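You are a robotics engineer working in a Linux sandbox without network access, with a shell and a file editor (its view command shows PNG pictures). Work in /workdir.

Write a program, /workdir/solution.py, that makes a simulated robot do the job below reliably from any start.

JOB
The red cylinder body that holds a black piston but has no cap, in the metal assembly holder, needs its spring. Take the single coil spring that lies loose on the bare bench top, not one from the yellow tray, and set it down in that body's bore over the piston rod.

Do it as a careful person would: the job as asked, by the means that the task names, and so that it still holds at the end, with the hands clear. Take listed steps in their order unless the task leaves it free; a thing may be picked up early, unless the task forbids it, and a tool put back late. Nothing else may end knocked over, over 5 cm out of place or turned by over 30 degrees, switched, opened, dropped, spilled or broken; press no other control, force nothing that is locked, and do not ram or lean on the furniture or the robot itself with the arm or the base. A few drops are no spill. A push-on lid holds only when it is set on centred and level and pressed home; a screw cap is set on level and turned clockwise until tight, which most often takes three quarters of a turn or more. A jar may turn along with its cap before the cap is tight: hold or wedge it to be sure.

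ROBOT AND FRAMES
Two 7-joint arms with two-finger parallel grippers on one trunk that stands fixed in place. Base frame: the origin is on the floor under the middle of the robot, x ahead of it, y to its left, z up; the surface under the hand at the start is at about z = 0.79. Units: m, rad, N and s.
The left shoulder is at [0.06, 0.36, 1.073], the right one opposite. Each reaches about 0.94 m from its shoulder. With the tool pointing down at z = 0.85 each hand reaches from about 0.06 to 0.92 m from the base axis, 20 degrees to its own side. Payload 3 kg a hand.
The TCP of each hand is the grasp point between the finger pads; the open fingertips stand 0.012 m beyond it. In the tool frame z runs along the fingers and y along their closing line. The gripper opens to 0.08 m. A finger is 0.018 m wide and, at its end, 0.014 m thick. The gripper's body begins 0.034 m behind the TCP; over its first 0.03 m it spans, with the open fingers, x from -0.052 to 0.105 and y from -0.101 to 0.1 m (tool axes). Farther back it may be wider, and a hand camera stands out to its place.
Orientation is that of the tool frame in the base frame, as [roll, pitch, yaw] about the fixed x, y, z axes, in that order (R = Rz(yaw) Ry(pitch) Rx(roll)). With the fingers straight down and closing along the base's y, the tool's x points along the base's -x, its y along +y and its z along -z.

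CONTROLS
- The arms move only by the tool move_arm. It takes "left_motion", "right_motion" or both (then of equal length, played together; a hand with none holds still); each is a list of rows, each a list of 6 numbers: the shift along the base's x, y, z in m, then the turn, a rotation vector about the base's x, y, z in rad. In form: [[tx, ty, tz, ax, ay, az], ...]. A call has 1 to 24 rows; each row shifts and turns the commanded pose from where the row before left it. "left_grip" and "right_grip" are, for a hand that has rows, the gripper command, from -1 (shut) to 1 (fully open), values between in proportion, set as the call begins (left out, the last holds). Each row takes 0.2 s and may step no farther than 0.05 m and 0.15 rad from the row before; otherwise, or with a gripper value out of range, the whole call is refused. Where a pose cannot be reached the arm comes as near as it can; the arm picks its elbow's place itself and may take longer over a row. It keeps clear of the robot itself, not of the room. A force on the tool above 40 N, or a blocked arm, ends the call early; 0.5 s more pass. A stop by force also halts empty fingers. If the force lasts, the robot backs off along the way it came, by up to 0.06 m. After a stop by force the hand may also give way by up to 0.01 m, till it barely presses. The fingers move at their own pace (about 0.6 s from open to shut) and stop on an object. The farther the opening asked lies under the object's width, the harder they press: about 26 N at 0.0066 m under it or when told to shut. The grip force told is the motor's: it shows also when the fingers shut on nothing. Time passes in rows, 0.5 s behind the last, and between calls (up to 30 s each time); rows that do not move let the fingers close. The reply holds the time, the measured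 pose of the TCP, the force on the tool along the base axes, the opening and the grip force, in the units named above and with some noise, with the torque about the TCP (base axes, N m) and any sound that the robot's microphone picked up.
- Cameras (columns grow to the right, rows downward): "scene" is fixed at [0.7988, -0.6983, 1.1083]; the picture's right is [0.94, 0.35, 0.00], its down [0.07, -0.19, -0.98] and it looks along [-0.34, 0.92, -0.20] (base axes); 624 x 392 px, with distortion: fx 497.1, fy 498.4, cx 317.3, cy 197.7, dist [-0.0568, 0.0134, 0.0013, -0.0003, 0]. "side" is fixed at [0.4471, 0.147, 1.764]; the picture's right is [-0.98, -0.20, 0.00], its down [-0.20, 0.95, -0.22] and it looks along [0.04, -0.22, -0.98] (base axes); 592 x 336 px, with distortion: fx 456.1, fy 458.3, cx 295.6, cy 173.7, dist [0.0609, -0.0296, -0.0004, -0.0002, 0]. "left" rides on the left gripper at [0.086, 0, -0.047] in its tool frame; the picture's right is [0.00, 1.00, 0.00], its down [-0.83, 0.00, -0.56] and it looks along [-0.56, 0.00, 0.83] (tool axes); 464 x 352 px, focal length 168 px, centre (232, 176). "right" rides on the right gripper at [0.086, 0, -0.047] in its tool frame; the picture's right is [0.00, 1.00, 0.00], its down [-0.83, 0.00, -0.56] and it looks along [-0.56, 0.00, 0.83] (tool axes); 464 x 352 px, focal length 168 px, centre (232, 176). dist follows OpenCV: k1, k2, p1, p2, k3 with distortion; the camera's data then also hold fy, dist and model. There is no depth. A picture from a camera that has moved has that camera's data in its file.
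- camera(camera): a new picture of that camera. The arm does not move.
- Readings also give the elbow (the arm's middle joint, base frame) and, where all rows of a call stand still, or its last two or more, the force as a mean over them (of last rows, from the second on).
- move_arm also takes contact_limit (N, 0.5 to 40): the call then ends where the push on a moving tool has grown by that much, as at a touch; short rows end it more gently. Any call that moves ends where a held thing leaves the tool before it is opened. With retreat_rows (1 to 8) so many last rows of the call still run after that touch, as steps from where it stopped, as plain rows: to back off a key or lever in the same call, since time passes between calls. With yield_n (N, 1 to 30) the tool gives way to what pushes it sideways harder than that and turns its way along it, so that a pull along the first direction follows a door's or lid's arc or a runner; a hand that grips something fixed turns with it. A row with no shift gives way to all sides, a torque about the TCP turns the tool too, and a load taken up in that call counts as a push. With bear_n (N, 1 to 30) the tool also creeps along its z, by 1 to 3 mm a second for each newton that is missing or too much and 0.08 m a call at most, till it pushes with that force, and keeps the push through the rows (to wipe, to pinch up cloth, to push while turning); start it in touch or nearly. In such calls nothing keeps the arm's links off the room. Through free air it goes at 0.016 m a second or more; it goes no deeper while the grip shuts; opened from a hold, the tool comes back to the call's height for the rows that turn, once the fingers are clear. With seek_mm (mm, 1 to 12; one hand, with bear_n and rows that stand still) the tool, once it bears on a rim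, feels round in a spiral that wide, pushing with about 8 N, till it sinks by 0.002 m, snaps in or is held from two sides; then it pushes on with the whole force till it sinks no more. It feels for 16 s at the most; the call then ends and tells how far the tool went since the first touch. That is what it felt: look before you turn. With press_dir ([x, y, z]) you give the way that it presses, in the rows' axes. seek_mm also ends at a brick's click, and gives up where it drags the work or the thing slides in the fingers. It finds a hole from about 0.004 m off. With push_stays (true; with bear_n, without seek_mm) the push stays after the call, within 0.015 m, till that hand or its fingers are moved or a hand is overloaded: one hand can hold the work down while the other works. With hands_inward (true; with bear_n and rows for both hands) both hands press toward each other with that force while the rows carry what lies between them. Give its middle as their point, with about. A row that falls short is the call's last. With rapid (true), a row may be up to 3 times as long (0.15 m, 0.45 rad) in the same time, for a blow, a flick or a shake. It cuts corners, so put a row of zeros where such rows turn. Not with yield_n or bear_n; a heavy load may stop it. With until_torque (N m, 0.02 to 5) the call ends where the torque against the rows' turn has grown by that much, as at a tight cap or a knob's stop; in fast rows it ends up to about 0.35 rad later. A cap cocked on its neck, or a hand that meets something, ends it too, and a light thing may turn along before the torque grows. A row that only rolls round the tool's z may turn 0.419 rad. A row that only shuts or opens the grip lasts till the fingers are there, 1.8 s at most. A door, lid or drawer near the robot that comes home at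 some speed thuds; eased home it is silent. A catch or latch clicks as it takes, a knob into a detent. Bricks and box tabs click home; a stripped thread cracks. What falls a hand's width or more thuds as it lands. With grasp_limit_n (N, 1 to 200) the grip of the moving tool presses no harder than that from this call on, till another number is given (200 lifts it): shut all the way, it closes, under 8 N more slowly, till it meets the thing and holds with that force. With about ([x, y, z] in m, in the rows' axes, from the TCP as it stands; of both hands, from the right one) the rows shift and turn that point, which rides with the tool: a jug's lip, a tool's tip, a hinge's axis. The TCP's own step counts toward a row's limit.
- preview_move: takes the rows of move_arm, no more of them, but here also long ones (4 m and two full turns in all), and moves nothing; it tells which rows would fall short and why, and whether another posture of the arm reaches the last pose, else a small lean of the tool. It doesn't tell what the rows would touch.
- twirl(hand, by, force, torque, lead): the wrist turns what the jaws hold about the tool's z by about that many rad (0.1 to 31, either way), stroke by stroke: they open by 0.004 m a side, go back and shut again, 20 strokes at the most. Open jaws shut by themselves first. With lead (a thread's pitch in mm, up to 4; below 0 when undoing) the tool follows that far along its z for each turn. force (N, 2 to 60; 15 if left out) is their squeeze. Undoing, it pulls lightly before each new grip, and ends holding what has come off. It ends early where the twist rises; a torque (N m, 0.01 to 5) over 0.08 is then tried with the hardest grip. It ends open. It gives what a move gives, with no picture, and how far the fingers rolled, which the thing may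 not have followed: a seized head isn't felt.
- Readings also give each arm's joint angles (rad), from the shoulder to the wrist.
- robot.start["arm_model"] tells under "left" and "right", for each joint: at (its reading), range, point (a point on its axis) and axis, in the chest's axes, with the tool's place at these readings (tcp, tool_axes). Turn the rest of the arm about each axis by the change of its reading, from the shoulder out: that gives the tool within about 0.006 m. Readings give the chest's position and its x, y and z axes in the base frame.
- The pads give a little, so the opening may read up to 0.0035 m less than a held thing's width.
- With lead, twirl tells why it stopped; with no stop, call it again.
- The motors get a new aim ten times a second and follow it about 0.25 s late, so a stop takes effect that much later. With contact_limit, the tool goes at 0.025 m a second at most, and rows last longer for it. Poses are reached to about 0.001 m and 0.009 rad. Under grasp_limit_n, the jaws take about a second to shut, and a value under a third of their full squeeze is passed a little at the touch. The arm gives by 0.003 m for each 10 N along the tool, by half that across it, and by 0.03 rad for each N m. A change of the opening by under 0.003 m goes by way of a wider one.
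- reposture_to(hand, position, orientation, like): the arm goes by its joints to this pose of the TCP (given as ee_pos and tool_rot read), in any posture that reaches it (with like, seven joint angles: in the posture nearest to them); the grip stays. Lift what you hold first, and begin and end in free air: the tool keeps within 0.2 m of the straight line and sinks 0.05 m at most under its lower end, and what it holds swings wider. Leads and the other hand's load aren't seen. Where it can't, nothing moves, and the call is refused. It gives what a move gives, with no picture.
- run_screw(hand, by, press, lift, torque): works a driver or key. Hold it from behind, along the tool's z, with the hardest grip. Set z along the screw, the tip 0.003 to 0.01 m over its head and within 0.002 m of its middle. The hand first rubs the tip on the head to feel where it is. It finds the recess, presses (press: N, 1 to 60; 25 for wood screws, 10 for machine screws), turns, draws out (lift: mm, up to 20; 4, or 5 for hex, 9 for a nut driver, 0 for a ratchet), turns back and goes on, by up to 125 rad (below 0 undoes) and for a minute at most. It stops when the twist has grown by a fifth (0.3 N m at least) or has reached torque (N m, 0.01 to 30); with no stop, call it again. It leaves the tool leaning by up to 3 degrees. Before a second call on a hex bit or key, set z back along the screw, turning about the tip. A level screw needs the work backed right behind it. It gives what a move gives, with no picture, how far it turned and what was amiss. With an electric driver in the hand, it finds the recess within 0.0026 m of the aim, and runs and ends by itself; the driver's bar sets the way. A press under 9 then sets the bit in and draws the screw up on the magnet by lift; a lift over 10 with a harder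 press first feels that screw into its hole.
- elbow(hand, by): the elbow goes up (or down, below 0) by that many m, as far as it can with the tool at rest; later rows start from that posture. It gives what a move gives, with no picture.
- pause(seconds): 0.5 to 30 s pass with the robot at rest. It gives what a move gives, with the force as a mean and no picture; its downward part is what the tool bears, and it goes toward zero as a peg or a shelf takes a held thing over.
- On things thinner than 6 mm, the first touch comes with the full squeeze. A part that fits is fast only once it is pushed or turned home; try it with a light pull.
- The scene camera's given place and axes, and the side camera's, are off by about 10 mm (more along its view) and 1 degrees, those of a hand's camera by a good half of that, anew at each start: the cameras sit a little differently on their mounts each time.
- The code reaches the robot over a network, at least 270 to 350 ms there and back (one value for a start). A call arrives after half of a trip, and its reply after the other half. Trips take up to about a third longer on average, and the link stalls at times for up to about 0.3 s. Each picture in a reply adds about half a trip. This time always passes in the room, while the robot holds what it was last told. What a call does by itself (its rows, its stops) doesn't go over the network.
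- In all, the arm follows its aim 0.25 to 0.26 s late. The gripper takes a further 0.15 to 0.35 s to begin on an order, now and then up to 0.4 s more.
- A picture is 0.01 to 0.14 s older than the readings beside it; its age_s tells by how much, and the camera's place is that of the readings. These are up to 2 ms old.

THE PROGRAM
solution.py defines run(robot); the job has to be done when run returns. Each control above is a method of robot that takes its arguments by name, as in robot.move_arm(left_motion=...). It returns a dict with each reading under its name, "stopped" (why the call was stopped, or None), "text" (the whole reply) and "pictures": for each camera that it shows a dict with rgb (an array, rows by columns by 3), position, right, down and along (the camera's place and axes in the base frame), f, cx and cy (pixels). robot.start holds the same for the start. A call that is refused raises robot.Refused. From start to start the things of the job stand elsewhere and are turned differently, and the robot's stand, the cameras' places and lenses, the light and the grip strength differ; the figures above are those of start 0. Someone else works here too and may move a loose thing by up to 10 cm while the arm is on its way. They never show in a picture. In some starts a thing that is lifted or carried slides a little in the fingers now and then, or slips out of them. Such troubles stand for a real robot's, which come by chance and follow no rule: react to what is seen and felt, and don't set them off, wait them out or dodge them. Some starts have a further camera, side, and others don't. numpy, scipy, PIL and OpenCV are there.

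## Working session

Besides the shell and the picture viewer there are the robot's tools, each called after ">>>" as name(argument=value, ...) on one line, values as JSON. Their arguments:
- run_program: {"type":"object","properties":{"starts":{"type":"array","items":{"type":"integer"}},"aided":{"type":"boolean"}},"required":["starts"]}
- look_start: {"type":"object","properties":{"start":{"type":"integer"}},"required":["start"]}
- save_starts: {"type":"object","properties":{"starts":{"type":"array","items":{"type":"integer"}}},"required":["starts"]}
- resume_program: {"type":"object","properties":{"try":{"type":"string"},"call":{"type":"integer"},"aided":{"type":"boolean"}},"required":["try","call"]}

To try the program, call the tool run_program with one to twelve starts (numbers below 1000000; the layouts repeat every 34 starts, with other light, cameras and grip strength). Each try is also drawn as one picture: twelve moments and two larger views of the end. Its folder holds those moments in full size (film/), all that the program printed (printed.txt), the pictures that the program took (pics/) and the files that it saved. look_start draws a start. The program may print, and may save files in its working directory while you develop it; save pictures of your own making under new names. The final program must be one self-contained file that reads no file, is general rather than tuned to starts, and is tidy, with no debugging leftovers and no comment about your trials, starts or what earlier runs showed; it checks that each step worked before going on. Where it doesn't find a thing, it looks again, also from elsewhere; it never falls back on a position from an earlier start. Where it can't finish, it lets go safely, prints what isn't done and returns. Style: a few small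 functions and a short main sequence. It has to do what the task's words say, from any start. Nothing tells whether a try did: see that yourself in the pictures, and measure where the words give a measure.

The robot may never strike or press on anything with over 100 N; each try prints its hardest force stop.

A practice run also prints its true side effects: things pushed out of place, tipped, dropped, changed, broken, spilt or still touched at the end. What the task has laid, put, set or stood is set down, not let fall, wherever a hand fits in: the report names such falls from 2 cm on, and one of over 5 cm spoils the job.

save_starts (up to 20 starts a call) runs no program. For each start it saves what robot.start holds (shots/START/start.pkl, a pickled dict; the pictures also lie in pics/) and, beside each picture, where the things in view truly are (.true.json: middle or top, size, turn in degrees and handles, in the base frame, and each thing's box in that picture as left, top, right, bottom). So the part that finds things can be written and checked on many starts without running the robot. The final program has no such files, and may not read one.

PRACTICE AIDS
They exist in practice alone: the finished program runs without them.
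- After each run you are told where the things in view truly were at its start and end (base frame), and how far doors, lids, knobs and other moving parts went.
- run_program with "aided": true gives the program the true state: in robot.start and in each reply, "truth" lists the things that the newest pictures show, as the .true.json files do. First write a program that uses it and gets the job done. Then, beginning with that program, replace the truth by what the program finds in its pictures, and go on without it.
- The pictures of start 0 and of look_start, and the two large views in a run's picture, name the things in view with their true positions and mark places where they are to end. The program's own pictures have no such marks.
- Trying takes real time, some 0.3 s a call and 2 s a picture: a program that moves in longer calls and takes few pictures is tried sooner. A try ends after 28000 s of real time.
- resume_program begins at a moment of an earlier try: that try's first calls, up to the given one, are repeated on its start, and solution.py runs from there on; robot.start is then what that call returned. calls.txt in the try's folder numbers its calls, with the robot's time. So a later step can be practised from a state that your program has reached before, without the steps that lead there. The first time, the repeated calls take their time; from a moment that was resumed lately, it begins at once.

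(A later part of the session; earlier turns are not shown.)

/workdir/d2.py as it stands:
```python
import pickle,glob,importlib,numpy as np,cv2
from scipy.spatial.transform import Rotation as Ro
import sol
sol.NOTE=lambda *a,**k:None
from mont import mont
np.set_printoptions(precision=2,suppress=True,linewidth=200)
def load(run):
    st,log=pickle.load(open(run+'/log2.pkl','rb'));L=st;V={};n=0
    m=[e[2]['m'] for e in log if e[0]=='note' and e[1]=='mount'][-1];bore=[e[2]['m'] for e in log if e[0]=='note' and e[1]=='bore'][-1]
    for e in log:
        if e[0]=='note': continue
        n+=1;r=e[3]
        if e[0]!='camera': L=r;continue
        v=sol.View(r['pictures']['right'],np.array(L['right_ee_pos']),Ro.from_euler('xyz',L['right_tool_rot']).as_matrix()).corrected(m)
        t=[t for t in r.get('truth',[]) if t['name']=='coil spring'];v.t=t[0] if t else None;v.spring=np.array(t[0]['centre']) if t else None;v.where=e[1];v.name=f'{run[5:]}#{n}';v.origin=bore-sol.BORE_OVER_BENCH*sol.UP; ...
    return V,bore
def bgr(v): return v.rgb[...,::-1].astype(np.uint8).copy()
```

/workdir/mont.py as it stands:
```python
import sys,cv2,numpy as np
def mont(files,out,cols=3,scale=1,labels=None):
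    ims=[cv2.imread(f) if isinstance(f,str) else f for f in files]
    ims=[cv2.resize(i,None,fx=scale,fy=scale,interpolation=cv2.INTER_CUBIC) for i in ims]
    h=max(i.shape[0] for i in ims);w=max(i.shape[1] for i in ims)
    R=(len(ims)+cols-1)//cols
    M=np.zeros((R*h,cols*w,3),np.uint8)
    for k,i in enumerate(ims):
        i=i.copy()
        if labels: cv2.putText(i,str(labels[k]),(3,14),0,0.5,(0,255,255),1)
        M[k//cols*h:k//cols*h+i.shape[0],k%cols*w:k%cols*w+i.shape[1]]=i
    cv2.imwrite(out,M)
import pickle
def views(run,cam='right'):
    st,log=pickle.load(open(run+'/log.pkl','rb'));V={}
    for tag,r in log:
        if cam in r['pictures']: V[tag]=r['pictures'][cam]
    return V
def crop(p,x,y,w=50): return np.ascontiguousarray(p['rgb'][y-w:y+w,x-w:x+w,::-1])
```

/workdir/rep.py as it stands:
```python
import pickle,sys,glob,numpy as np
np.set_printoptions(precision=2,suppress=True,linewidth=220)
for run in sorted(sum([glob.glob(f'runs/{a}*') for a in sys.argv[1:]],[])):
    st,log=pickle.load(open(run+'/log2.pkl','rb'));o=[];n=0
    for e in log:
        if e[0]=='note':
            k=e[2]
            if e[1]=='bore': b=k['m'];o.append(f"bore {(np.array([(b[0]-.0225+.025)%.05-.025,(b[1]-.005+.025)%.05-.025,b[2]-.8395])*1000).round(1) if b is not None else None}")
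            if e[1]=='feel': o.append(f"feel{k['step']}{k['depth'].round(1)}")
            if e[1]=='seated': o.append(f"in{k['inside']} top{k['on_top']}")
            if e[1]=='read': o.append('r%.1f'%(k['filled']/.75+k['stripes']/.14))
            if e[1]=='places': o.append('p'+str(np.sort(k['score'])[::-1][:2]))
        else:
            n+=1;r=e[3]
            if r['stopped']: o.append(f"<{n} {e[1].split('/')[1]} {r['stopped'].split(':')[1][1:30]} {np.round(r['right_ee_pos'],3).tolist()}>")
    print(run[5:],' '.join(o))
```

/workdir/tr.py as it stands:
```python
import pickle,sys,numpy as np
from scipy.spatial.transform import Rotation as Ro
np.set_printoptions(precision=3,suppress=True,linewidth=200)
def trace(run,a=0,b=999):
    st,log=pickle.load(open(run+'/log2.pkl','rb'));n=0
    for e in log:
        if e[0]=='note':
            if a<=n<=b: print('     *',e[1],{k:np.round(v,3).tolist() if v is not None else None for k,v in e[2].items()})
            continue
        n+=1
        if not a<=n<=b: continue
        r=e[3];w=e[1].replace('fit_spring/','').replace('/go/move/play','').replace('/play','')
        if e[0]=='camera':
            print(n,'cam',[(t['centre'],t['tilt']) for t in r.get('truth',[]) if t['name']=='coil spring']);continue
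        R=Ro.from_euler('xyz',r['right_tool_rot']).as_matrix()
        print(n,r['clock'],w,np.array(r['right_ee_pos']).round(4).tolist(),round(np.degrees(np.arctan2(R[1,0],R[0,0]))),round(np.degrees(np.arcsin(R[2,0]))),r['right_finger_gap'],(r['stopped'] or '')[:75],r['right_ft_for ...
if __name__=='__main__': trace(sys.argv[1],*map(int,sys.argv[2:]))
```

>>> run_program(starts=[8,9,10,12,13,14,15,16], aided=true)

```text
start 8: the program ran to its end; ended at 72 s after 53 calls; force stops 0; side effects: none; picture: runs/012_start8/film.png
truly, at the start (base frame, m): coil spring middle [0.311, 0.01, 0.798], turned -30.0 degrees; holder body bore top [0.772, -0.045, 0.82], turned -90.0 degrees; wide-bore cylinder body middle [0.631, 0.318, 0.972], turned 10.0 degrees; workpiece pallet middle [0.685, 0.35, 0.947], turned -90.0 degrees; fallen cylinder cap middle [0.666, -0.112, 0.795], turned -70.0 degrees; spring shuttle middle [0.805, -0.264, 0.81], slid to 0.0 (shut 0.0, open 0.069); wide-bore cylinder body middle [0.772, -0.045, 0.829], turned -75.0 degrees; wide piston middle [0.772, -0.045, 0.831], turned -90.0 degrees; workpiece pallet middle [0.858, 0.35, 0.947], turned -90.0 degrees; belt switch middle [0.603, -0.545, 0.849], turned to 0.0 degrees (shut -50.0, open 50.0); cap feed button middle [0.54, -0.545, 0.84], slid to -0.0 (shut 0.0, open 0.004); left clamp knob middle [0.863, 0.243, 0.805], turned to 0.0 degrees (shut 0.0, open 90.0); right clamp knob middle [0.87, 0.192, 0.805], turned to 0.0 degrees (shut 0.0, open 90.0); cylinder cap middle [0.973, -0.303, 0.914], turned -154.0 degrees; cylinder cap middle [0.973, -0.303, 0.904], turned 169.0 degrees; cylinder cap middle [0.973, -0.303, 0.894], turned 132.0 degrees
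truly, at the end (base frame, m): coil spring middle [0.771, -0.044, 0.832], turned 49.0 degrees; holder body bore top [0.772, -0.045, 0.82], turned -90.0 degrees; fallen cylinder cap middle [0.666, -0.112, 0.795], turned -70.0 degrees; wide-bore cylinder body middle [0.772, -0.045, 0.829], turned -75.0 degrees; wide piston middle [0.772, -0.045, 0.831], turned -90.0 degrees; spring shuttle middle [0.805, -0.264, 0.81], slid to 0.0 (shut 0.0, open 0.069); cylinder cap middle [0.973, -0.303, 0.914], turned -154.0 degrees; cylinder cap middle [0.973, -0.303, 0.904], turned 169.0 degrees; right clamp knob middle [0.87, 0.192, 0.805], turned to 0.0 degrees (shut 0.0, open 90.0); cylinder cap middle [0.973, -0.303, 0.894], turned 132.0 degrees; left clamp knob middle [0.863, 0.243, 0.805], turned to 0.0 degrees (shut 0.0, open 90.0); wide-bore cylinder body middle [0.631, 0.318, 0.972], turned 10.0 degrees; cap pusher middle [0.973, -0.375, 0.835], slid to 0.0 (shut 0.0, open 0.07); workpiece pallet middle [0.685, 0.35, 0.947], turned -90.0 degrees
truly, parts that move: spring shuttle slides from 0 (shut) to 69 (open) mm: 0 at the start, 0 to 0 on the way, 0 at the end; belt switch turns from -50 (shut) to 50 (open) degrees: 0 at the start, 0 to 0 on the way, 0 at the end; cap feed button slides from 0 (shut) to 4 (open) mm: -0 at the start, -0 to -0 on the way, -0 at the end; left clamp knob turns from 0 (shut) to 90 (open) degrees: 0 at the start, 0 to 0 on the way, 0 at the end; right clamp knob turns from 0 (shut) to 90 (open) degrees: 0 at the start, 0 to 0 on the way, 0 at the end; spring feed button slides from 0 (shut) to 4 (open) mm: -0 at the start, -0 to -0 on the way, -0 at the end; cap pusher slides from 0 (shut) to 70 (open) mm: 0 at the start, 0 to 0 on the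 way, 0 at the end
Done: the spring sits in the bore, over the piston rod.

start 9: the program ran to its end; ended at 89 s after 64 calls; force stops 0; side effects: none; picture: runs/012_start9/film.png
truly, at the start (base frame, m): coil spring middle [0.418, -0.142, 0.798], turned 80.0 degrees; holder body bore top [0.872, -0.045, 0.82], turned -90.0 degrees; wide-bore cylinder body middle [0.731, 0.318, 0.972], turned 10.0 degrees; workpiece pallet middle [0.785, 0.35, 0.947], turned -90.0 degrees; cap feed button middle [0.64, -0.545, 0.84], slid to -0.0 (shut 0.0, open 0.004); belt switch middle [0.703, -0.545, 0.849], turned to 0.0 degrees (shut -50.0, open 50.0); spring feed button middle [0.64, -0.597, 0.84], slid to -0.0 (shut 0.0, open 0.004); air valve middle [0.703, -0.609, 0.849], turned to 90.0 degrees (shut 0.0, open 90.0); test button middle [0.64, -0.649, 0.84], slid to -0.0 (shut 0.0, open 0.004); main switch middle [0.703, -0.673, 0.849], turned to 90.0 degrees (shut 0.0, open 90.0); fallen cylinder cap middle [0.766, -0.112, 0.795], turned -70.0 degrees; reset button middle [0.64, -0.701, 0.84], slid to -0.0 (shut 0.0, open 0.004); spring shuttle middle [0.905, -0.264, 0.81], slid to 0.0 (shut 0.0, open 0.069)
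truly, at the end (base frame, m): coil spring middle [0.873, -0.044, 0.832], turned 135.0 degrees; holder body bore top [0.873, -0.045, 0.82], turned -89.0 degrees; wide piston middle [0.872, -0.045, 0.831], turned -88.0 degrees; wide-bore cylinder body middle [0.873, -0.045, 0.829], turned -74.0 degrees; fallen cylinder cap middle [0.766, -0.112, 0.795], turned -70.0 degrees; spring shuttle middle [0.905, -0.264, 0.81], slid to 0.0 (shut 0.0, open 0.069); right clamp knob middle [0.97, 0.192, 0.805], turned to 0.0 degrees (shut 0.0, open 90.0); cylinder cap middle [1.073, -0.304, 0.914], turned -154.0 degrees; cylinder cap middle [1.073, -0.303, 0.904], turned 169.0 degrees; cylinder cap middle [1.073, -0.304, 0.894], turned 132.0 degrees; cylinder cap middle [1.073, -0.303, 0.884], turned 95.0 degrees; left clamp knob middle [0.963, 0.243, 0.805], turned to 0.0 degrees (shut 0.0, open 90.0); wide-bore cylinder body middle [0.731, 0.318, 0.972], turned 10.0 degrees; cap pusher middle [1.073, -0.375, 0.835], slid to 0.0 (shut 0.0, open 0.07); workpiece pallet middle [0.785, 0.35, 0.947], turned -90.0 degrees
truly, parts that move: cap feed button slides from 0 (shut) to 4 (open) mm: -0 at the start, -0 to -0 on the way, -0 at the end; belt switch turns from -50 (shut) to 50 (open) degrees: 0 at the start, 0 to 0 on the way, 0 at the end; spring feed button slides from 0 (shut) to 4 (open) mm: -0 at the start, -0 to -0 on the way, -0 at the end; air valve turns from 0 (shut) to 90 (open) degrees: 90 at the start, 90 to 90 on the way, 90 at the end; test button slides from 0 (shut) to 4 (open) mm: -0 at the start, -0 to -0 on the way, -0 at the end; main switch turns from 0 (shut) to 90 (open) degrees: 90 at the start, 90 to 90 on the way, 90 at the end; reset button slides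 from 0 (shut) to 4 (open) mm: -0 at the start, -0 to -0 on the way, -0 at the end; spring shuttle slides from 0 (shut) to 69 (open) mm: 0 at the start, 0 to 0 on the way, 0 at the end
Done: the spring sits in the bore, over the piston rod.

start 10: the program ran to its end; ended at 80 s after 58 calls; force stops 0; side effects: none; picture: runs/012_start10/film.png
truly, at the start (base frame, m): coil spring middle [0.395, -0.244, 0.798], turned 68.0 degrees; holder body bore top [0.822, -0.045, 0.82], turned -90.0 degrees; wide-bore cylinder body middle [0.681, 0.318, 0.972], turned 10.0 degrees; workpiece pallet middle [0.735, 0.35, 0.947], turned -90.0 degrees; wide-bore cylinder body middle [0.822, -0.045, 0.829], turned -75.0 degrees; wide piston middle [0.822, -0.045, 0.831], turned -90.0 degrees; workpiece pallet middle [0.908, 0.35, 0.947], turned -90.0 degrees; right clamp knob middle [0.92, 0.192, 0.805], turned to 0.0 degrees (shut 0.0, open 90.0); left clamp knob middle [0.913, 0.243, 0.805], turned to 0.0 degrees (shut 0.0, open 90.0); cap feed button middle [0.59, -0.545, 0.84], slid to -0.0 (shut 0.0, open 0.004); fallen cylinder cap middle [0.716, -0.112, 0.795], turned -70.0 degrees; belt switch middle [0.653, -0.545, 0.849], turned to 0.0 degrees (shut -50.0, open 50.0); spring feed button middle [0.59, -0.597, 0.84], slid to -0.0 (shut 0.0, open 0.004); air valve middle [0.653, -0.609, 0.849], turned to 90.0 degrees (shut 0.0, open 90.0)
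truly, at the end (base frame, m): coil spring middle [0.822, -0.044, 0.832], turned 141.0 degrees; holder body bore top [0.823, -0.045, 0.82], turned -90.0 degrees; fallen cylinder cap middle [0.716, -0.112, 0.795], turned -70.0 degrees; wide-bore cylinder body middle [0.823, -0.045, 0.829], turned -75.0 degrees; wide piston middle [0.823, -0.045, 0.831], turned -90.0 degrees; spring shuttle middle [0.855, -0.264, 0.81], slid to 0.0 (shut 0.0, open 0.069); right clamp knob middle [0.92, 0.192, 0.805], turned to 0.0 degrees (shut 0.0, open 90.0); cylinder cap middle [1.023, -0.304, 0.914], turned -154.0 degrees; cylinder cap middle [1.023, -0.303, 0.904], turned 169.0 degrees; cylinder cap middle [1.023, -0.304, 0.894], turned 132.0 degrees; cylinder cap middle [1.023, -0.303, 0.884], turned 95.0 degrees; left clamp knob middle [0.913, 0.243, 0.805], turned to 0.0 degrees (shut 0.0, open 90.0); wide-bore cylinder body middle [0.681, 0.318, 0.972], turned 10.0 degrees; cap pusher middle [1.023, -0.375, 0.835], slid to 0.0 (shut 0.0, open 0.07); workpiece pallet middle [0.735, 0.35, 0.947], turned -90.0 degrees
truly, parts that move: right clamp knob turns from 0 (shut) to 90 (open) degrees: 0 at the start, 0 to 0 on the way, 0 at the end; left clamp knob turns from 0 (shut) to 90 (open) degrees: 0 at the start, 0 to 0 on the way, 0 at the end; cap feed button slides from 0 (shut) to 4 (open) mm: -0 at the start, -0 to -0 on the way, -0 at the end; belt switch turns from -50 (shut) to 50 (open) degrees: 0 at the start, 0 to 0 on the way, 0 at the end; spring feed button slides from 0 (shut) to 4 (open) mm: -0 at the start, -0 to -0 on the way, -0 at the end; air valve turns from 0 (shut) to 90 (open) degrees: 90 at the start, 90 to 90 on the way, 90 at the end; spring shuttle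 slides from 0 (shut) to 69 (open) mm: 0 at the start, 0 to 0 on the way, 0 at the end; cap pusher slides from 0 (shut) to 70 (open) mm: 0 at the start, 0 to 0 on the way, 0 at the end
Done: the spring sits in the bore, over the piston rod.

start 12: the program ran to its end; ended at 83 s after 59 calls; force stops 0; side effects: none; picture: runs/012_start12/film.png
truly, at the start (base frame, m): coil spring middle [0.518, -0.047, 0.798], turned 100.0 degrees; holder body bore top [0.822, -0.095, 0.82], turned -90.0 degrees; wide-bore cylinder body middle [0.681, 0.268, 0.972], turned 10.0 degrees; workpiece pallet middle [0.735, 0.3, 0.947], turned -90.0 degrees; cap feed button middle [0.59, -0.595, 0.84], slid to -0.0 (shut 0.0, open 0.004); fallen cylinder cap middle [0.716, -0.162, 0.795], turned -70.0 degrees; belt switch middle [0.653, -0.595, 0.849], turned to 0.0 degrees (shut -50.0, open 50.0); spring feed button middle [0.59, -0.647, 0.84], slid to -0.0 (shut 0.0, open 0.004)
truly, at the end (base frame, m): coil spring middle [0.821, -0.095, 0.832], turned 122.0 degrees; holder body bore top [0.823, -0.095, 0.82], turned -90.0 degrees; wide-bore cylinder body middle [0.823, -0.095, 0.829], turned -75.0 degrees; wide piston middle [0.823, -0.095, 0.831], turned -90.0 degrees; fallen cylinder cap middle [0.716, -0.162, 0.795], turned -70.0 degrees; spring shuttle middle [0.855, -0.314, 0.81], slid to 0.0 (shut 0.0, open 0.069); right clamp knob middle [0.92, 0.142, 0.805], turned to 0.0 degrees (shut 0.0, open 90.0); cylinder cap middle [1.023, -0.354, 0.914], turned -154.0 degrees; cylinder cap middle [1.023, -0.353, 0.904], turned 169.0 degrees; cylinder cap middle [1.023, -0.354, 0.894], turned 132.0 degrees; cylinder cap middle [1.023, -0.353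, 0.884], turned 95.0 degrees; cylinder cap middle [1.023, -0.354, 0.874], turned 58.0 degrees; cylinder cap middle [1.023, -0.353, 0.865], turned 21.0 degrees; cylinder cap middle [1.023, -0.354, 0.855], turned -16.0 degrees; left clamp knob middle [0.913, 0.193, 0.805], turned to 0.0 degrees (shut 0.0, open 90.0); wide-bore cylinder body middle [0.681, 0.268, 0.972], turned 10.0 degrees
truly, parts that move: cap feed button slides from 0 (shut) to 4 (open) mm: -0 at the start, -0 to -0 on the way, -0 at the end; belt switch turns from -50 (shut) to 50 (open) degrees: 0 at the start, 0 to 0 on the way, 0 at the end; spring feed button slides from 0 (shut) to 4 (open) mm: -0 at the start, -0 to -0 on the way, -0 at the end; spring shuttle slides from 0 (shut) to 69 (open) mm: 0 at the start, 0 to 0 on the way, 0 at the end; right clamp knob turns from 0 (shut) to 90 (open) degrees: 0 at the start, 0 to 0 on the way, 0 at the end; left clamp knob turns from 0 (shut) to 90 (open) degrees: 0 at the start, 0 to 0 on the way, 0 at the end; cap pusher slides from 0 (shut) to 70 (open) mm: 0 at the start, 0 to 0 on the way, 0 at the end; station cabinet left door turns from 0 (shut) to 88 (open) degrees: 0 at the start, 0 to 0 on the way, 0 at the end
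Done: the spring sits in the bore, over the piston rod.

start 13: the program ran to its end; ended at 80 s after 55 calls; force stops 0; side effects: none; picture: runs/012_start13/film.png
truly, at the start (base frame, m): coil spring middle [0.44, 0.011, 0.798], turned -71.0 degrees; holder body bore top [0.822, -0.045, 0.82], turned -90.0 degrees; wide-bore cylinder body middle [0.681, 0.318, 0.972], turned 10.0 degrees; workpiece pallet middle [0.735, 0.35, 0.947], turned -90.0 degrees; fallen cylinder cap middle [0.716, -0.112, 0.795], turned -70.0 degrees; cap feed button middle [0.59, -0.545, 0.84], slid to -0.0 (shut 0.0, open 0.004); workpiece pallet middle [0.908, 0.35, 0.947], turned -90.0 degrees; belt switch middle [0.653, -0.545, 0.849], turned to 0.0 degrees (shut -50.0, open 50.0)
truly, at the end (base frame, m): coil spring middle [0.822, -0.044, 0.832], turned -52.0 degrees; holder body bore top [0.822, -0.044, 0.82], turned -90.0 degrees; fallen cylinder cap middle [0.716, -0.112, 0.795], turned -70.0 degrees; wide-bore cylinder body middle [0.822, -0.044, 0.829], turned -75.0 degrees; wide piston middle [0.822, -0.044, 0.831], turned -90.0 degrees; spring shuttle middle [0.855, -0.264, 0.81], slid to 0.0 (shut 0.0, open 0.069); right clamp knob middle [0.92, 0.192, 0.805], turned to 0.0 degrees (shut 0.0, open 90.0); cylinder cap middle [1.023, -0.304, 0.914], turned -154.0 degrees; cylinder cap middle [1.023, -0.303, 0.904], turned 169.0 degrees; cylinder cap middle [1.023, -0.304, 0.894], turned 132.0 degrees; left clamp knob middle [0.913, 0.243, 0.805], turned to 0.0 degrees (shut 0.0, open 90.0); wide-bore cylinder body middle [0.681, 0.318, 0.972], turned 10.0 degrees; cap pusher middle [1.023, -0.375, 0.835], slid to 0.0 (shut 0.0, open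 0.07); workpiece pallet middle [0.735, 0.35, 0.947], turned -90.0 degrees
truly, parts that move: cap feed button slides from 0 (shut) to 4 (open) mm: -0 at the start, -0 to -0 on the way, -0 at the end; belt switch turns from -50 (shut) to 50 (open) degrees: 0 at the start, 0 to 0 on the way, 0 at the end; spring shuttle slides from 0 (shut) to 69 (open) mm: 0 at the start, 0 to 0 on the way, 0 at the end; right clamp knob turns from 0 (shut) to 90 (open) degrees: 0 at the start, 0 to 0 on the way, 0 at the end; left clamp knob turns from 0 (shut) to 90 (open) degrees: 0 at the start, 0 to 0 on the way, 0 at the end; cap pusher slides from 0 (shut) to 70 (open) mm: 0 at the start, 0 to 0 on the way, 0 at the end
Done: the spring sits in the bore, over the piston rod.

start 14: the program ran to its end; ended at 81 s after 59 calls; force stops 0; side effects: none; picture: runs/012_start14/film.png
truly, at the start (base frame, m): coil spring middle [0.472, 0.069, 0.798], turned -13.0 degrees; holder body bore top [0.872, -0.045, 0.82], turned -90.0 degrees; wide-bore cylinder body middle [0.731, 0.318, 0.972], turned 10.0 degrees; workpiece pallet middle [0.784, 0.35, 0.947], turned -90.0 degrees
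truly, at the end (base frame, m): coil spring middle [0.873, -0.045, 0.832], turned 9.0 degrees; holder body bore top [0.872, -0.044, 0.82], turned -90.0 degrees; wide-bore cylinder body middle [0.872, -0.044, 0.829], turned -75.0 degrees; wide piston middle [0.873, -0.044, 0.831], turned -90.0 degrees; fallen cylinder cap middle [0.766, -0.112, 0.795], turned -70.0 degrees; spring shuttle middle [0.905, -0.264, 0.81], slid to 0.0 (shut 0.0, open 0.069); right clamp knob middle [0.97, 0.192, 0.805], turned to 0.0 degrees (shut 0.0, open 90.0); left clamp knob middle [0.963, 0.243, 0.805], turned to 0.0 degrees (shut 0.0, open 90.0); wide-bore cylinder body middle [0.731, 0.318, 0.972], turned 10.0 degrees; cap pusher middle [1.073, -0.374, 0.835], slid to 0.0 (shut 0.0, open 0.07); workpiece pallet middle [0.784, 0.35, 0.947], turned -90.0 degrees
truly, parts that move: spring shuttle slides from 0 (shut) to 69 (open) mm: 0 at the start, 0 to 0 on the way, 0 at the end; right clamp knob turns from 0 (shut) to 90 (open) degrees: 0 at the start, 0 to 0 on the way, 0 at the end; left clamp knob turns from 0 (shut) to 90 (open) degrees: 0 at the start, 0 to 0 on the way, 0 at the end; cap pusher slides from 0 (shut) to 70 (open) mm: 0 at the start, 0 to 0 on the way, 0 at the end
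Done: the spring sits in the bore, over the piston rod.

start 15: the program ran to its end; ended at 131 s after 83 calls; force stops 0; side effects: none; picture: runs/012_start15/film.png
truly, at the start (base frame, m): coil spring middle [0.513, 0.116, 0.798], turned -30.0 degrees; holder body bore top [0.822, -0.045, 0.82], turned -90.0 degrees; wide-bore cylinder body middle [0.681, 0.318, 0.972], turned 10.0 degrees; workpiece pallet middle [0.735, 0.35, 0.947], turned -90.0 degrees; fallen cylinder cap middle [0.716, -0.112, 0.795], turned -70.0 degrees; cap feed button middle [0.59, -0.545, 0.84], slid to -0.0 (shut 0.0, open 0.004); belt switch middle [0.653, -0.545, 0.849], turned to 0.0 degrees (shut -50.0, open 50.0); workpiece pallet middle [0.908, 0.35, 0.947], turned -90.0 degrees; spring shuttle middle [0.855, -0.264, 0.81], slid to 0.0 (shut 0.0, open 0.069); spring feed button middle [0.59, -0.597, 0.84], slid to -0.0 (shut 0.0, open 0.004); wide-bore cylinder body middle [0.822, -0.045, 0.829], turned -75.0 degrees; wide piston middle [0.822, -0.045, 0.831], turned -90.0 degrees; air valve middle [0.653, -0.609, 0.849], turned to 90.0 degrees (shut 0.0, open 90.0)
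truly, at the end (base frame, m): coil spring middle [0.604, 0.044, 0.799], turned 173.0 degrees; holder body bore top [0.822, -0.045, 0.82], turned -90.0 degrees; wide-bore cylinder body middle [0.822, -0.045, 0.829], turned -75.0 degrees; wide piston middle [0.822, -0.045, 0.831], turned -90.0 degrees; fallen cylinder cap middle [0.716, -0.112, 0.795], turned -70.0 degrees; spring shuttle middle [0.855, -0.264, 0.81], slid to 0.0 (shut 0.0, open 0.069); right clamp knob middle [0.92, 0.192, 0.805], turned to 0.0 degrees (shut 0.0, open 90.0); cylinder cap middle [1.023, -0.304, 0.914], turned -154.0 degrees; cylinder cap middle [1.023, -0.303, 0.904], turned 169.0 degrees; cylinder cap middle [1.023, -0.304, 0.894], turned 132.0 degrees; left clamp knob middle [0.913, 0.243, 0.805], turned to 0.0 degrees (shut 0.0, open 90.0); wide-bore cylinder body middle [0.681, 0.318, 0.972], turned 10.0 degrees; cap pusher middle [1.023, -0.375, 0.835], slid to 0.0 (shut 0.0, open 0.07); workpiece pallet middle [0.735, 0.35, 0.947], turned -90.0 degrees
truly, parts that move: cap feed button slides from 0 (shut) to 4 (open) mm: -0 at the start, -0 to -0 on the way, -0 at the end; belt switch turns from -50 (shut) to 50 (open) degrees: 0 at the start, 0 to 0 on the way, 0 at the end; spring shuttle slides from 0 (shut) to 69 (open) mm: 0 at the start, 0 to 0 on the way, 0 at the end; spring feed button slides from 0 (shut) to 4 (open) mm: -0 at the start, -0 to -0 on the way, -0 at the end; air valve turns from 0 (shut) to 90 (open) degrees: 90 at the start, 90 to 90 on the way, 90 at the end; right clamp knob turns from 0 (shut) to 90 (open) degrees: 0 at the start, 0 to 0 on the way, 0 at the end; left clamp knob turns from 0 (shut) to 90 (open) degrees: 0 at the start, 0 to 0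 on the way, 0 at the end; cap pusher slides from 0 (shut) to 70 (open) mm: 0 at the start, 0 to 0 on the way, 0 at the end
Starting over: the spring left the fingers
Not done: the spring is not set in the bore; the spring is neither on the bare bench nor in the bore

start 16: the program ran to its end; ended at 82 s after 60 calls; force stops 0; side effects: none; picture: runs/012_start16/film.png
truly, at the start (base frame, m): coil spring middle [0.386, -0.024, 0.798], turned 54.0 degrees; holder body bore top [0.772, -0.045, 0.82], turned -90.0 degrees; wide-bore cylinder body middle [0.631, 0.318, 0.972], turned 10.0 degrees; workpiece pallet middle [0.685, 0.35, 0.947], turned -90.0 degrees; belt switch middle [0.603, -0.545, 0.849], turned to 0.0 degrees (shut -50.0, open 50.0); workpiece pallet middle [0.858, 0.35, 0.947], turned -90.0 degrees; cap feed button middle [0.54, -0.545, 0.84], slid to -0.0 (shut 0.0, open 0.004); spring shuttle middle [0.805, -0.264, 0.81], slid to 0.0 (shut 0.0, open 0.069); spring feed button middle [0.54, -0.597, 0.84], slid to -0.0 (shut 0.0, open 0.004); air valve middle [0.603, -0.609, 0.849], turned to 90.0 degrees (shut 0.0, open 90.0); fallen cylinder cap middle [0.666, -0.112, 0.795], turned -70.0 degrees; left clamp knob middle [0.863, 0.243, 0.805], turned to 0.0 degrees (shut 0.0, open 90.0); right clamp knob middle [0.87, 0.192, 0.805], turned to 0.0 degrees (shut 0.0, open 90.0); test button middle [0.54, -0.649, 0.84], slid to -0.0 (shut 0.0, open 0.004); main switch middle [0.603, -0.673, 0.849], turned to 90.0 degrees (shut 0.0, open 90.0); wide-bore cylinder body middle [0.772, -0.045, 0.829], turned -75.0 degrees
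truly, at the end (base frame, m): coil spring middle [0.774, -0.045, 0.832], turned 89.0 degrees; holder body bore top [0.772, -0.045, 0.82], turned -90.0 degrees; fallen cylinder cap middle [0.666, -0.112, 0.795], turned -70.0 degrees; wide-bore cylinder body middle [0.772, -0.045, 0.829], turned -75.0 degrees; wide piston middle [0.772, -0.045, 0.831], turned -90.0 degrees; spring shuttle middle [0.805, -0.264, 0.81], slid to 0.0 (shut 0.0, open 0.069); right clamp knob middle [0.87, 0.192, 0.805], turned to 0.0 degrees (shut 0.0, open 90.0); cylinder cap middle [0.973, -0.303, 0.914], turned -154.0 degrees; cylinder cap middle [0.973, -0.303, 0.904], turned 169.0 degrees; cylinder cap middle [0.973, -0.303, 0.894], turned 132.0 degrees; left clamp knob middle [0.863, 0.243, 0.805], turned to 0.0 degrees (shut 0.0, open 90.0); wide-bore cylinder body middle [0.631, 0.318, 0.972], turned 10.0 degrees; cap pusher middle [0.973, -0.375, 0.835], slid to 0.0 (shut 0.0, open 0.07); workpiece pallet middle [0.685, 0.35, 0.947], turned -90.0 degrees
truly, parts that move: belt switch turns from -50 (shut) to 50 (open) degrees: 0 at the start, 0 to 0 on the way, 0 at the end; cap feed button slides from 0 (shut) to 4 (open) mm: -0 at the start, -0 to -0 on the way, -0 at the end; spring shuttle slides from 0 (shut) to 69 (open) mm: 0 at the start, 0 to 0 on the way, 0 at the end; spring feed button slides from 0 (shut) to 4 (open) mm: -0 at the start, -0 to -0 on the way, -0 at the end; air valve turns from 0 (shut) to 90 (open) degrees: 90 at the start, 90 to 90 on the way, 90 at the end; left clamp knob turns from 0 (shut) to 90 (open) degrees: 0 at the start, 0 to 0 on the way, 0 at the end; right clamp knob turns from 0 (shut) to 90 (open) degrees: 0 at the start, 0 to 0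 on the way, 0 at the end; test button slides from 0 (shut) to 4 (open) mm: -0 at the start, -0 to -0 on the way, -0 at the end
Done: the spring sits in the bore, over the piston rod.
```

```bash
cd /workdir && python rep.py 012; python tr.py runs/012_start15 26 70
```

```text
012_start10 bore [0.2 0.1 0.2] p[0.45 0.21] p[0.49] r0.7 p[0.52] r0.4 feel(0, 0)[ 0.2 -0.4  3.7] in[0.23 0.43 0.45] top[-0.05  0.02  0.02]
012_start12 bore [-0.2  0.2  0.4] p[0.5] p[0.52] r1.0 p[0.52] r0.9 <43 set_in_bore the force on the tool changed [0.822, -0.095, 0.863]> feel(0, 0)[-0.   0.1 -1.7] feel(1.6, 0)[-1.4 -1.   3.8] in[0.36 0.38 0.48] top[0.01 0.02 0.04]
012_start13 bore [ 0.2  0.  -0.8] p[0.53 0.2 ] p[0.55] r0.8 p[0.53] r0.7 feel(0, 0)[-0.1  0.2  3. ] in[0.21 0.29 0.49] top[-0.01  0.01  0.06]
012_start14 bore [-0.6  0.2 -1.3] p[0.6  0.19] p[0.57] r0.7 p[0.54] r0.6 p[0.54] r0.9 <49 set_in_bore the force on the tool changed [0.871, -0.045, 0.857]> feel(0, 0)[0.1 0.3 2.5] in[0.3  0.47 0.58] top[0.02 0.08 0.11]
012_start15 bore [-0.2  0.7 -0.6] p[0.64 0.25] p[0.55] r0.9 p[0.59] r0.7 p[0.59] r0.6 <41 set_in_bore the held thing left the tool; [0.784, -0.022, 0.94]> p[0.24 0.2 ] p[] p[0.25 0.2 ] p[] p[] p[0.21] p[0.28] p[0.24 0.21] p[] p[] p[0.21] in[-0.02  0.01 -0.02] top[0.06 0.05 0.08]
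012_start16 bore [ 0.2  0.7 -0.3] p[0.56 0.23] p[] p[0.52 0.2 ] p[0.57] r0.6 p[0.55] r0.5 feel(0, 0)[ 0.5 -0.4  3.2] in[0.24 0.38 0.47] top[-0.    0.04  0.07]
012_start8 bore [-0.1  0.7  0.2] p[0.56] p[0.5] r0.4 p[0.52] r0.4 feel(0, 0)[ 0.1 -0.2  3.2] in[0.19 0.44 0.47] top[-0.    0.02  0.03]
012_start9 bore [ 0.2  0.1 -0.1] p[0.61 0.24] p[] p[0.56 0.21] p[0.58] r0.8 p[0.59] r0.6 <48 set_in_bore the force on the tool changed [0.875, -0.044, 0.868]> feel(0, 0)[-1.1 -0.  -6.5] <50 set_in_bore the force on the tool changed [0.875, -0.044, 0.867]> feel(1.6, 0)[-1.2 -0.7 -5.4] <54 set_in_bore the force on the tool changed [0.872, -0.045, 0.857]> feel(-1.6, 0)[1.7 0.5 4.7] in[0.21 0.38 0.54] top[0.03 0.03 0.07]
26 cam [([0.513, 0.116, 0.798], 0)]
     * places {'at': [[0.515, 0.124, 0.798], [0.549, -0.134, 0.798]], 'score': [0.637, 0.254]}
27 41.7 find_spring/inspect/look_from/travel [0.4693, 0.1177, 0.9398] 0 28 0.0358  
28 43.1 find_spring/inspect/look_from/travel [0.4703, 0.1187, 0.8345] 0 28 0.0358  
29 cam [([0.513, 0.116, 0.798], 0)]
     * places {'at': [[0.512, 0.113, 0.798]], 'score': [0.553]}
     * read {'ring': [0.512, 0.116, 0.798], 'blob': [0.512, 0.113, 0.798], 'filled': 0.3970000147819519, 'stripes': 0.052000001072883606}
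30 44.7 find_spring/inspect/look_from/travel [0.4653, 0.1086, 0.8334] 0 28 0.0358  
31 cam [([0.513, 0.116, 0.798], 0)]
     * places {'at': [[0.511, 0.117, 0.798]], 'score': [0.586]}
     * read {'ring': [0.512, 0.116, 0.798], 'blob': [0.511, 0.117, 0.798], 'filled': 0.2770000100135803, 'stripes': 0.04600000008940697}
32 46.4 find_spring/inspect/look_from/travel [0.4652, 0.1105, 0.8348] 0 28 0.0358  
33 cam [([0.513, 0.116, 0.798], 0)]
     * places {'at': [[0.514, 0.117, 0.798]], 'score': [0.585]}
     * read {'ring': [0.512, 0.116, 0.798], 'blob': [0.514, 0.117, 0.798], 'filled': 0.33500000834465027, 'stripes': 0.017000000923871994}
34 48.1 pick_up/grasp/travel [0.5115, 0.1173, 0.85] 0 28 0.0358  
35 49.7 pick_up/grasp/lower [0.5125, 0.1162, 0.8309] 0 28 0.0358  
36 50.9 pick_up/grasp/lower [0.5115, 0.1155, 0.8214] 0 28 0.0358  
37 52.1 pick_up/grasp/lower [0.5129, 0.1155, 0.815] 0 28 0.0358  
38 53.3 pick_up/grasp/lower [0.5119, 0.116, 0.8111] 0 28 0.0358  
39 54.7 pick_up/grasp/grip [0.5119, 0.1161, 0.8112] 0 28 0.0165  
40 56.5 set_in_bore/travel [0.5118, 0.1148, 0.94] 0 28 0.0165  
41 59.1 set_in_bore/travel [0.7841, -0.0225, 0.9395] 20 28 0.0001 stopped in row 9 (right hand): the held thing left the tool; the commanded  [1.2, -1.1, -0.9]
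42 60.1 free_hand/move [0.782, -0.0216, 0.9399] 20 28 0.0001  
43 61.8 free_hand/grip [0.782, -0.0215, 0.94] 20 28 0.0358  
44 65.6 find_spring/look_from/travel [0.3804, -0.1069, 1.0095] 0 10 0.0358  
45 cam [([0.604, 0.044, 0.799], 90)]
     * places {'at': [[0.548, -0.135, 0.798], [0.55, -0.103, 0.798]], 'score': [0.236, 0.197]}
46 67.9 find_spring/inspect/look_from/travel [0.5019, -0.1411, 0.9405] 0 28 0.0358  
47 69.3 find_spring/inspect/look_from/travel [0.5031, -0.1425, 0.8361] 0 28 0.0358  
48 cam [([0.604, 0.044, 0.799], 90)]
     * places {'at': [], 'score': []}
49 71.2 find_spring/look_from/travel [0.5028, -0.1421, 0.9382] 0 28 0.0358  
50 73.5 find_spring/look_from/travel [0.3934, -0.0709, 0.9992] 0 12 0.0358  
51 cam [([0.604, 0.044, 0.799], 90)]
     * places {'at': [[0.309, -0.475, 0.798], [0.549, -0.133, 0.798], [0.551, -0.075, 0.798]], 'score': [0.2, 0.251, 0.185]}
52 78.5 find_spring/inspect/look_from/travel [0.3272, -0.4314, 0.9392] -120 28 0.0358  
53 79.9 find_spring/inspect/look_from/travel [0.3285, -0.433, 0.8356] -120 28 0.0358  
54 cam [([0.604, 0.044, 0.799], 90)]
     * places {'at': [], 'score': []}
55 81.8 find_spring/look_from/travel [0.3269, -0.433, 0.9392] -120 28 0.0358  
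56 84.5 find_spring/look_from/travel [0.5597, -0.2578, 0.9586] -180 28 0.0358  
57 cam [([0.604, 0.044, 0.799], 90)]
     * places {'at': [], 'score': []}
58 88.3 find_spring/look_from/travel [0.5586, 0.0397, 0.9623] -180 28 0.0358  
59 cam [([0.604, 0.044, 0.799], 90)]
     * places {'at': [[0.548, -0.131, 0.798]], 'score': [0.214]}
60 94.5 find_spring/look_from/travel [0.4014, -0.0918, 1.0013] -20 12 0.0358  
61 95.9 find_spring/look_from/travel [0.3805, -0.1079, 1.0064] 0 10 0.0358  
62 cam [([0.604, 0.044, 0.799], 90)]
     * places {'at': [[0.548, -0.134, 0.798]], 'score': [0.28]}
63 97.9 find_spring/look_from/travel [0.3941, -0.0704, 0.9997] 0 12 0.0358  
64 cam [([0.604, 0.044, 0.799], 90)]
     * places {'at': [[0.3, -0.473, 0.798], [0.324, -0.473, 0.798], [0.548, -0.133, 0.798], [0.551, -0.067, 0.798]], 'score': [0.204, 0.195, 0.245, 0.207]}
65 100.2 find_spring/inspect/look_from/travel [0.5036, -0.0708, 0.9394] 0 28 0.0358  
66 102.4 find_spring/inspect/look_from/travel [0.5046, -0.0746, 0.8353] 0 28 0.0358  
67 cam [([0.604, 0.044, 0.799], 90)]
     * places {'at': [], 'score': []}
68 104.3 find_spring/look_from/travel [0.5031, -0.0746, 0.9391] 0 28 0.0358  
69 110.0 find_spring/look_from/travel [0.5546, -0.2372, 0.9577] -160 28 0.0358  
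70 111.5 find_spring/look_from/travel [0.5609, -0.2574, 0.9605] 180 28 0.0358  
```

View /workdir/runs/012_start15/film.png

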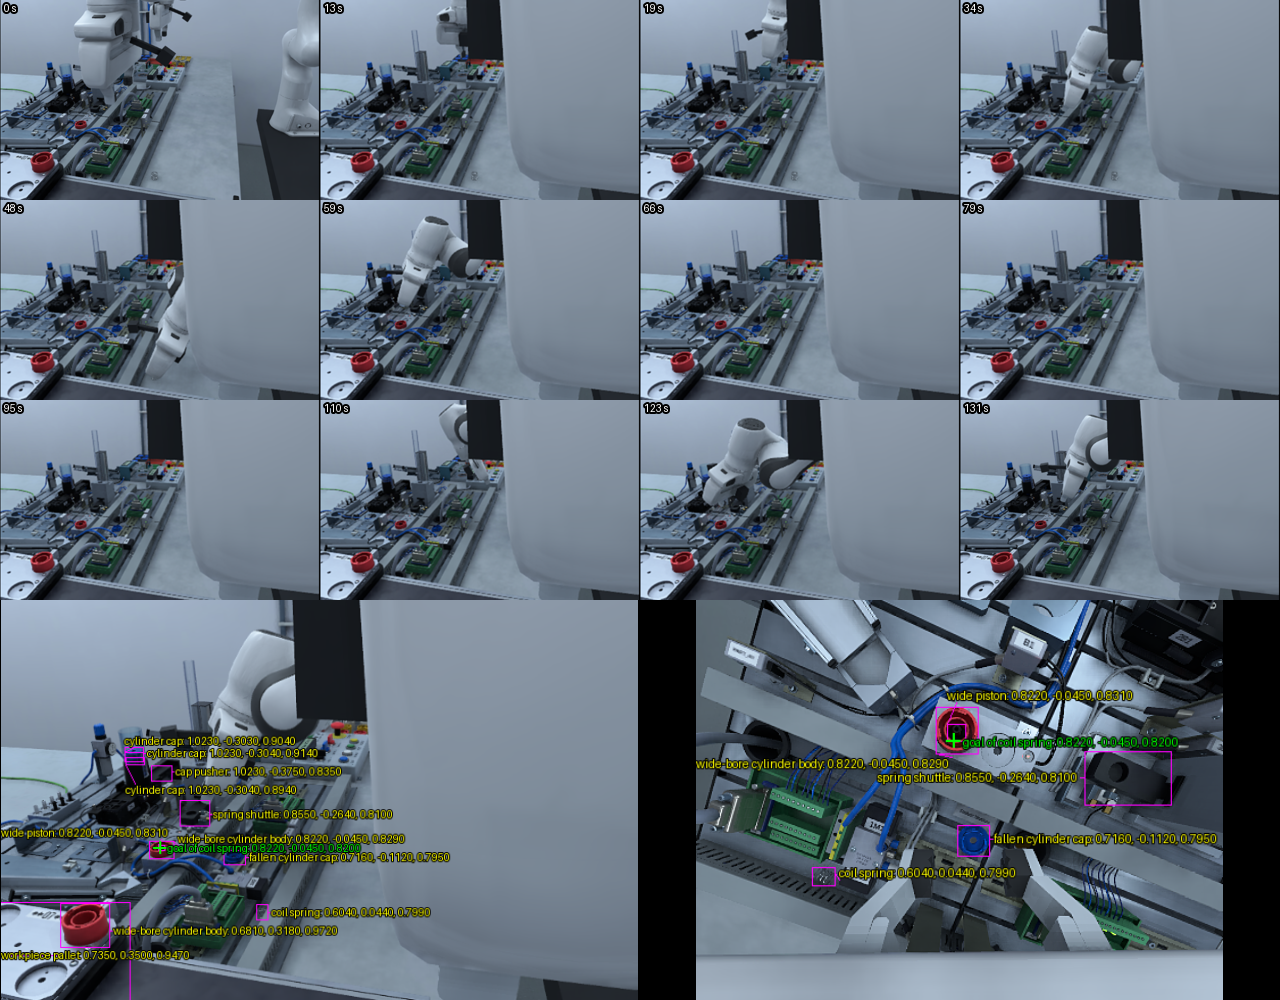

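```bash
cd /workdir && cat > t18.py <<'E'
from d2 import *
V,bore=load('runs/012_start15')
for n,v in V.items(): print(n,v.where[:40],(v.place-v.origin).round(3),v.spring)
ks=[k for k in V if 'bore_views' in V[k].where]
mont([bgr(V[k]) for k in (ks[-1],ks[2])]+[bgr(V[45]),bgr(V[59])],'v/a.png',cols=2,scale=1.7)
E
python t18.py
```

```text
4 find_body/look [-0.34 -0.11  0.39] [0.51 0.12 0.8 ]
6 find_body/look [-0.29 -0.1   0.41] [0.51 0.12 0.8 ]
8 find_body/look [-0.24 -0.15  0.36] [0.51 0.12 0.8 ]
10 find_body/look [-0.2  -0.09  0.39] [0.51 0.12 0.8 ]
12 find_body/look [-0.13 -0.05  0.34] [0.51 0.12 0.8 ]
14 find_body/look [-0.28 -0.03  0.36] [0.51 0.12 0.8 ]
16 find_body/look [-0.1  -0.03  0.34] [0.51 0.12 0.8 ]
19 measure_bore/bore_views/look_from/look [0.04 0.02 0.2 ] [0.51 0.12 0.8 ]
21 measure_bore/bore_views/look_from/look [-0.   0.   0.2] [0.51 0.12 0.8 ]
23 measure_bore/bore_views/look_from/look [-0.04 -0.01  0.2 ] [0.51 0.12 0.8 ]
26 fit_spring/find_spring/look_from/look [-0.37 -0.06  0.29] [0.51 0.12 0.8 ]
29 fit_spring/find_spring/inspect/look_from [-0.31  0.17  0.13] [0.51 0.12 0.8 ]
31 fit_spring/find_spring/inspect/look_from [-0.31  0.16  0.13] [0.51 0.12 0.8 ]
33 fit_spring/find_spring/inspect/look_from [-0.31  0.16  0.13] [0.51 0.12 0.8 ]
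45 fit_spring/find_spring/look_from/look [-0.37 -0.06  0.29] [0.6  0.04 0.8 ]
48 fit_spring/find_spring/inspect/look_from [-0.27 -0.09  0.13] [0.6  0.04 0.8 ]
51 fit_spring/find_spring/look_from/look [-0.36 -0.02  0.28] [0.6  0.04 0.8 ]
54 fit_spring/find_spring/inspect/look_from [-0.51 -0.43  0.13] [0.6  0.04 0.8 ]
57 fit_spring/find_spring/look_from/look [-0.31 -0.22  0.26] [0.6  0.04 0.8 ]
59 fit_spring/find_spring/look_from/look [-0.31  0.08  0.26] [0.6  0.04 0.8 ]
62 fit_spring/find_spring/look_from/look [-0.37 -0.06  0.29] [0.6  0.04 0.8 ]
64 fit_spring/find_spring/look_from/look [-0.36 -0.02  0.28] [0.6  0.04 0.8 ]
67 fit_spring/find_spring/inspect/look_from [-0.27 -0.03  0.13] [0.6  0.04 0.8 ]
71 fit_spring/find_spring/look_from/look [-0.31 -0.22  0.26] [0.6  0.04 0.8 ]
73 fit_spring/find_spring/look_from/look [-0.31  0.08  0.26] [0.6  0.04 0.8 ]
77 fit_spring/check_seated/bore_views/look_ [0.04 0.02 0.2 ] [0.6  0.04 0.8 ]
79 fit_spring/check_seated/bore_views/look_ [0.  0.  0.2] [0.6  0.04 0.8 ]
81 fit_spring/check_seated/bore_views/look_ [-0.04 -0.02  0.2 ] [0.6  0.04 0.8 ]
```

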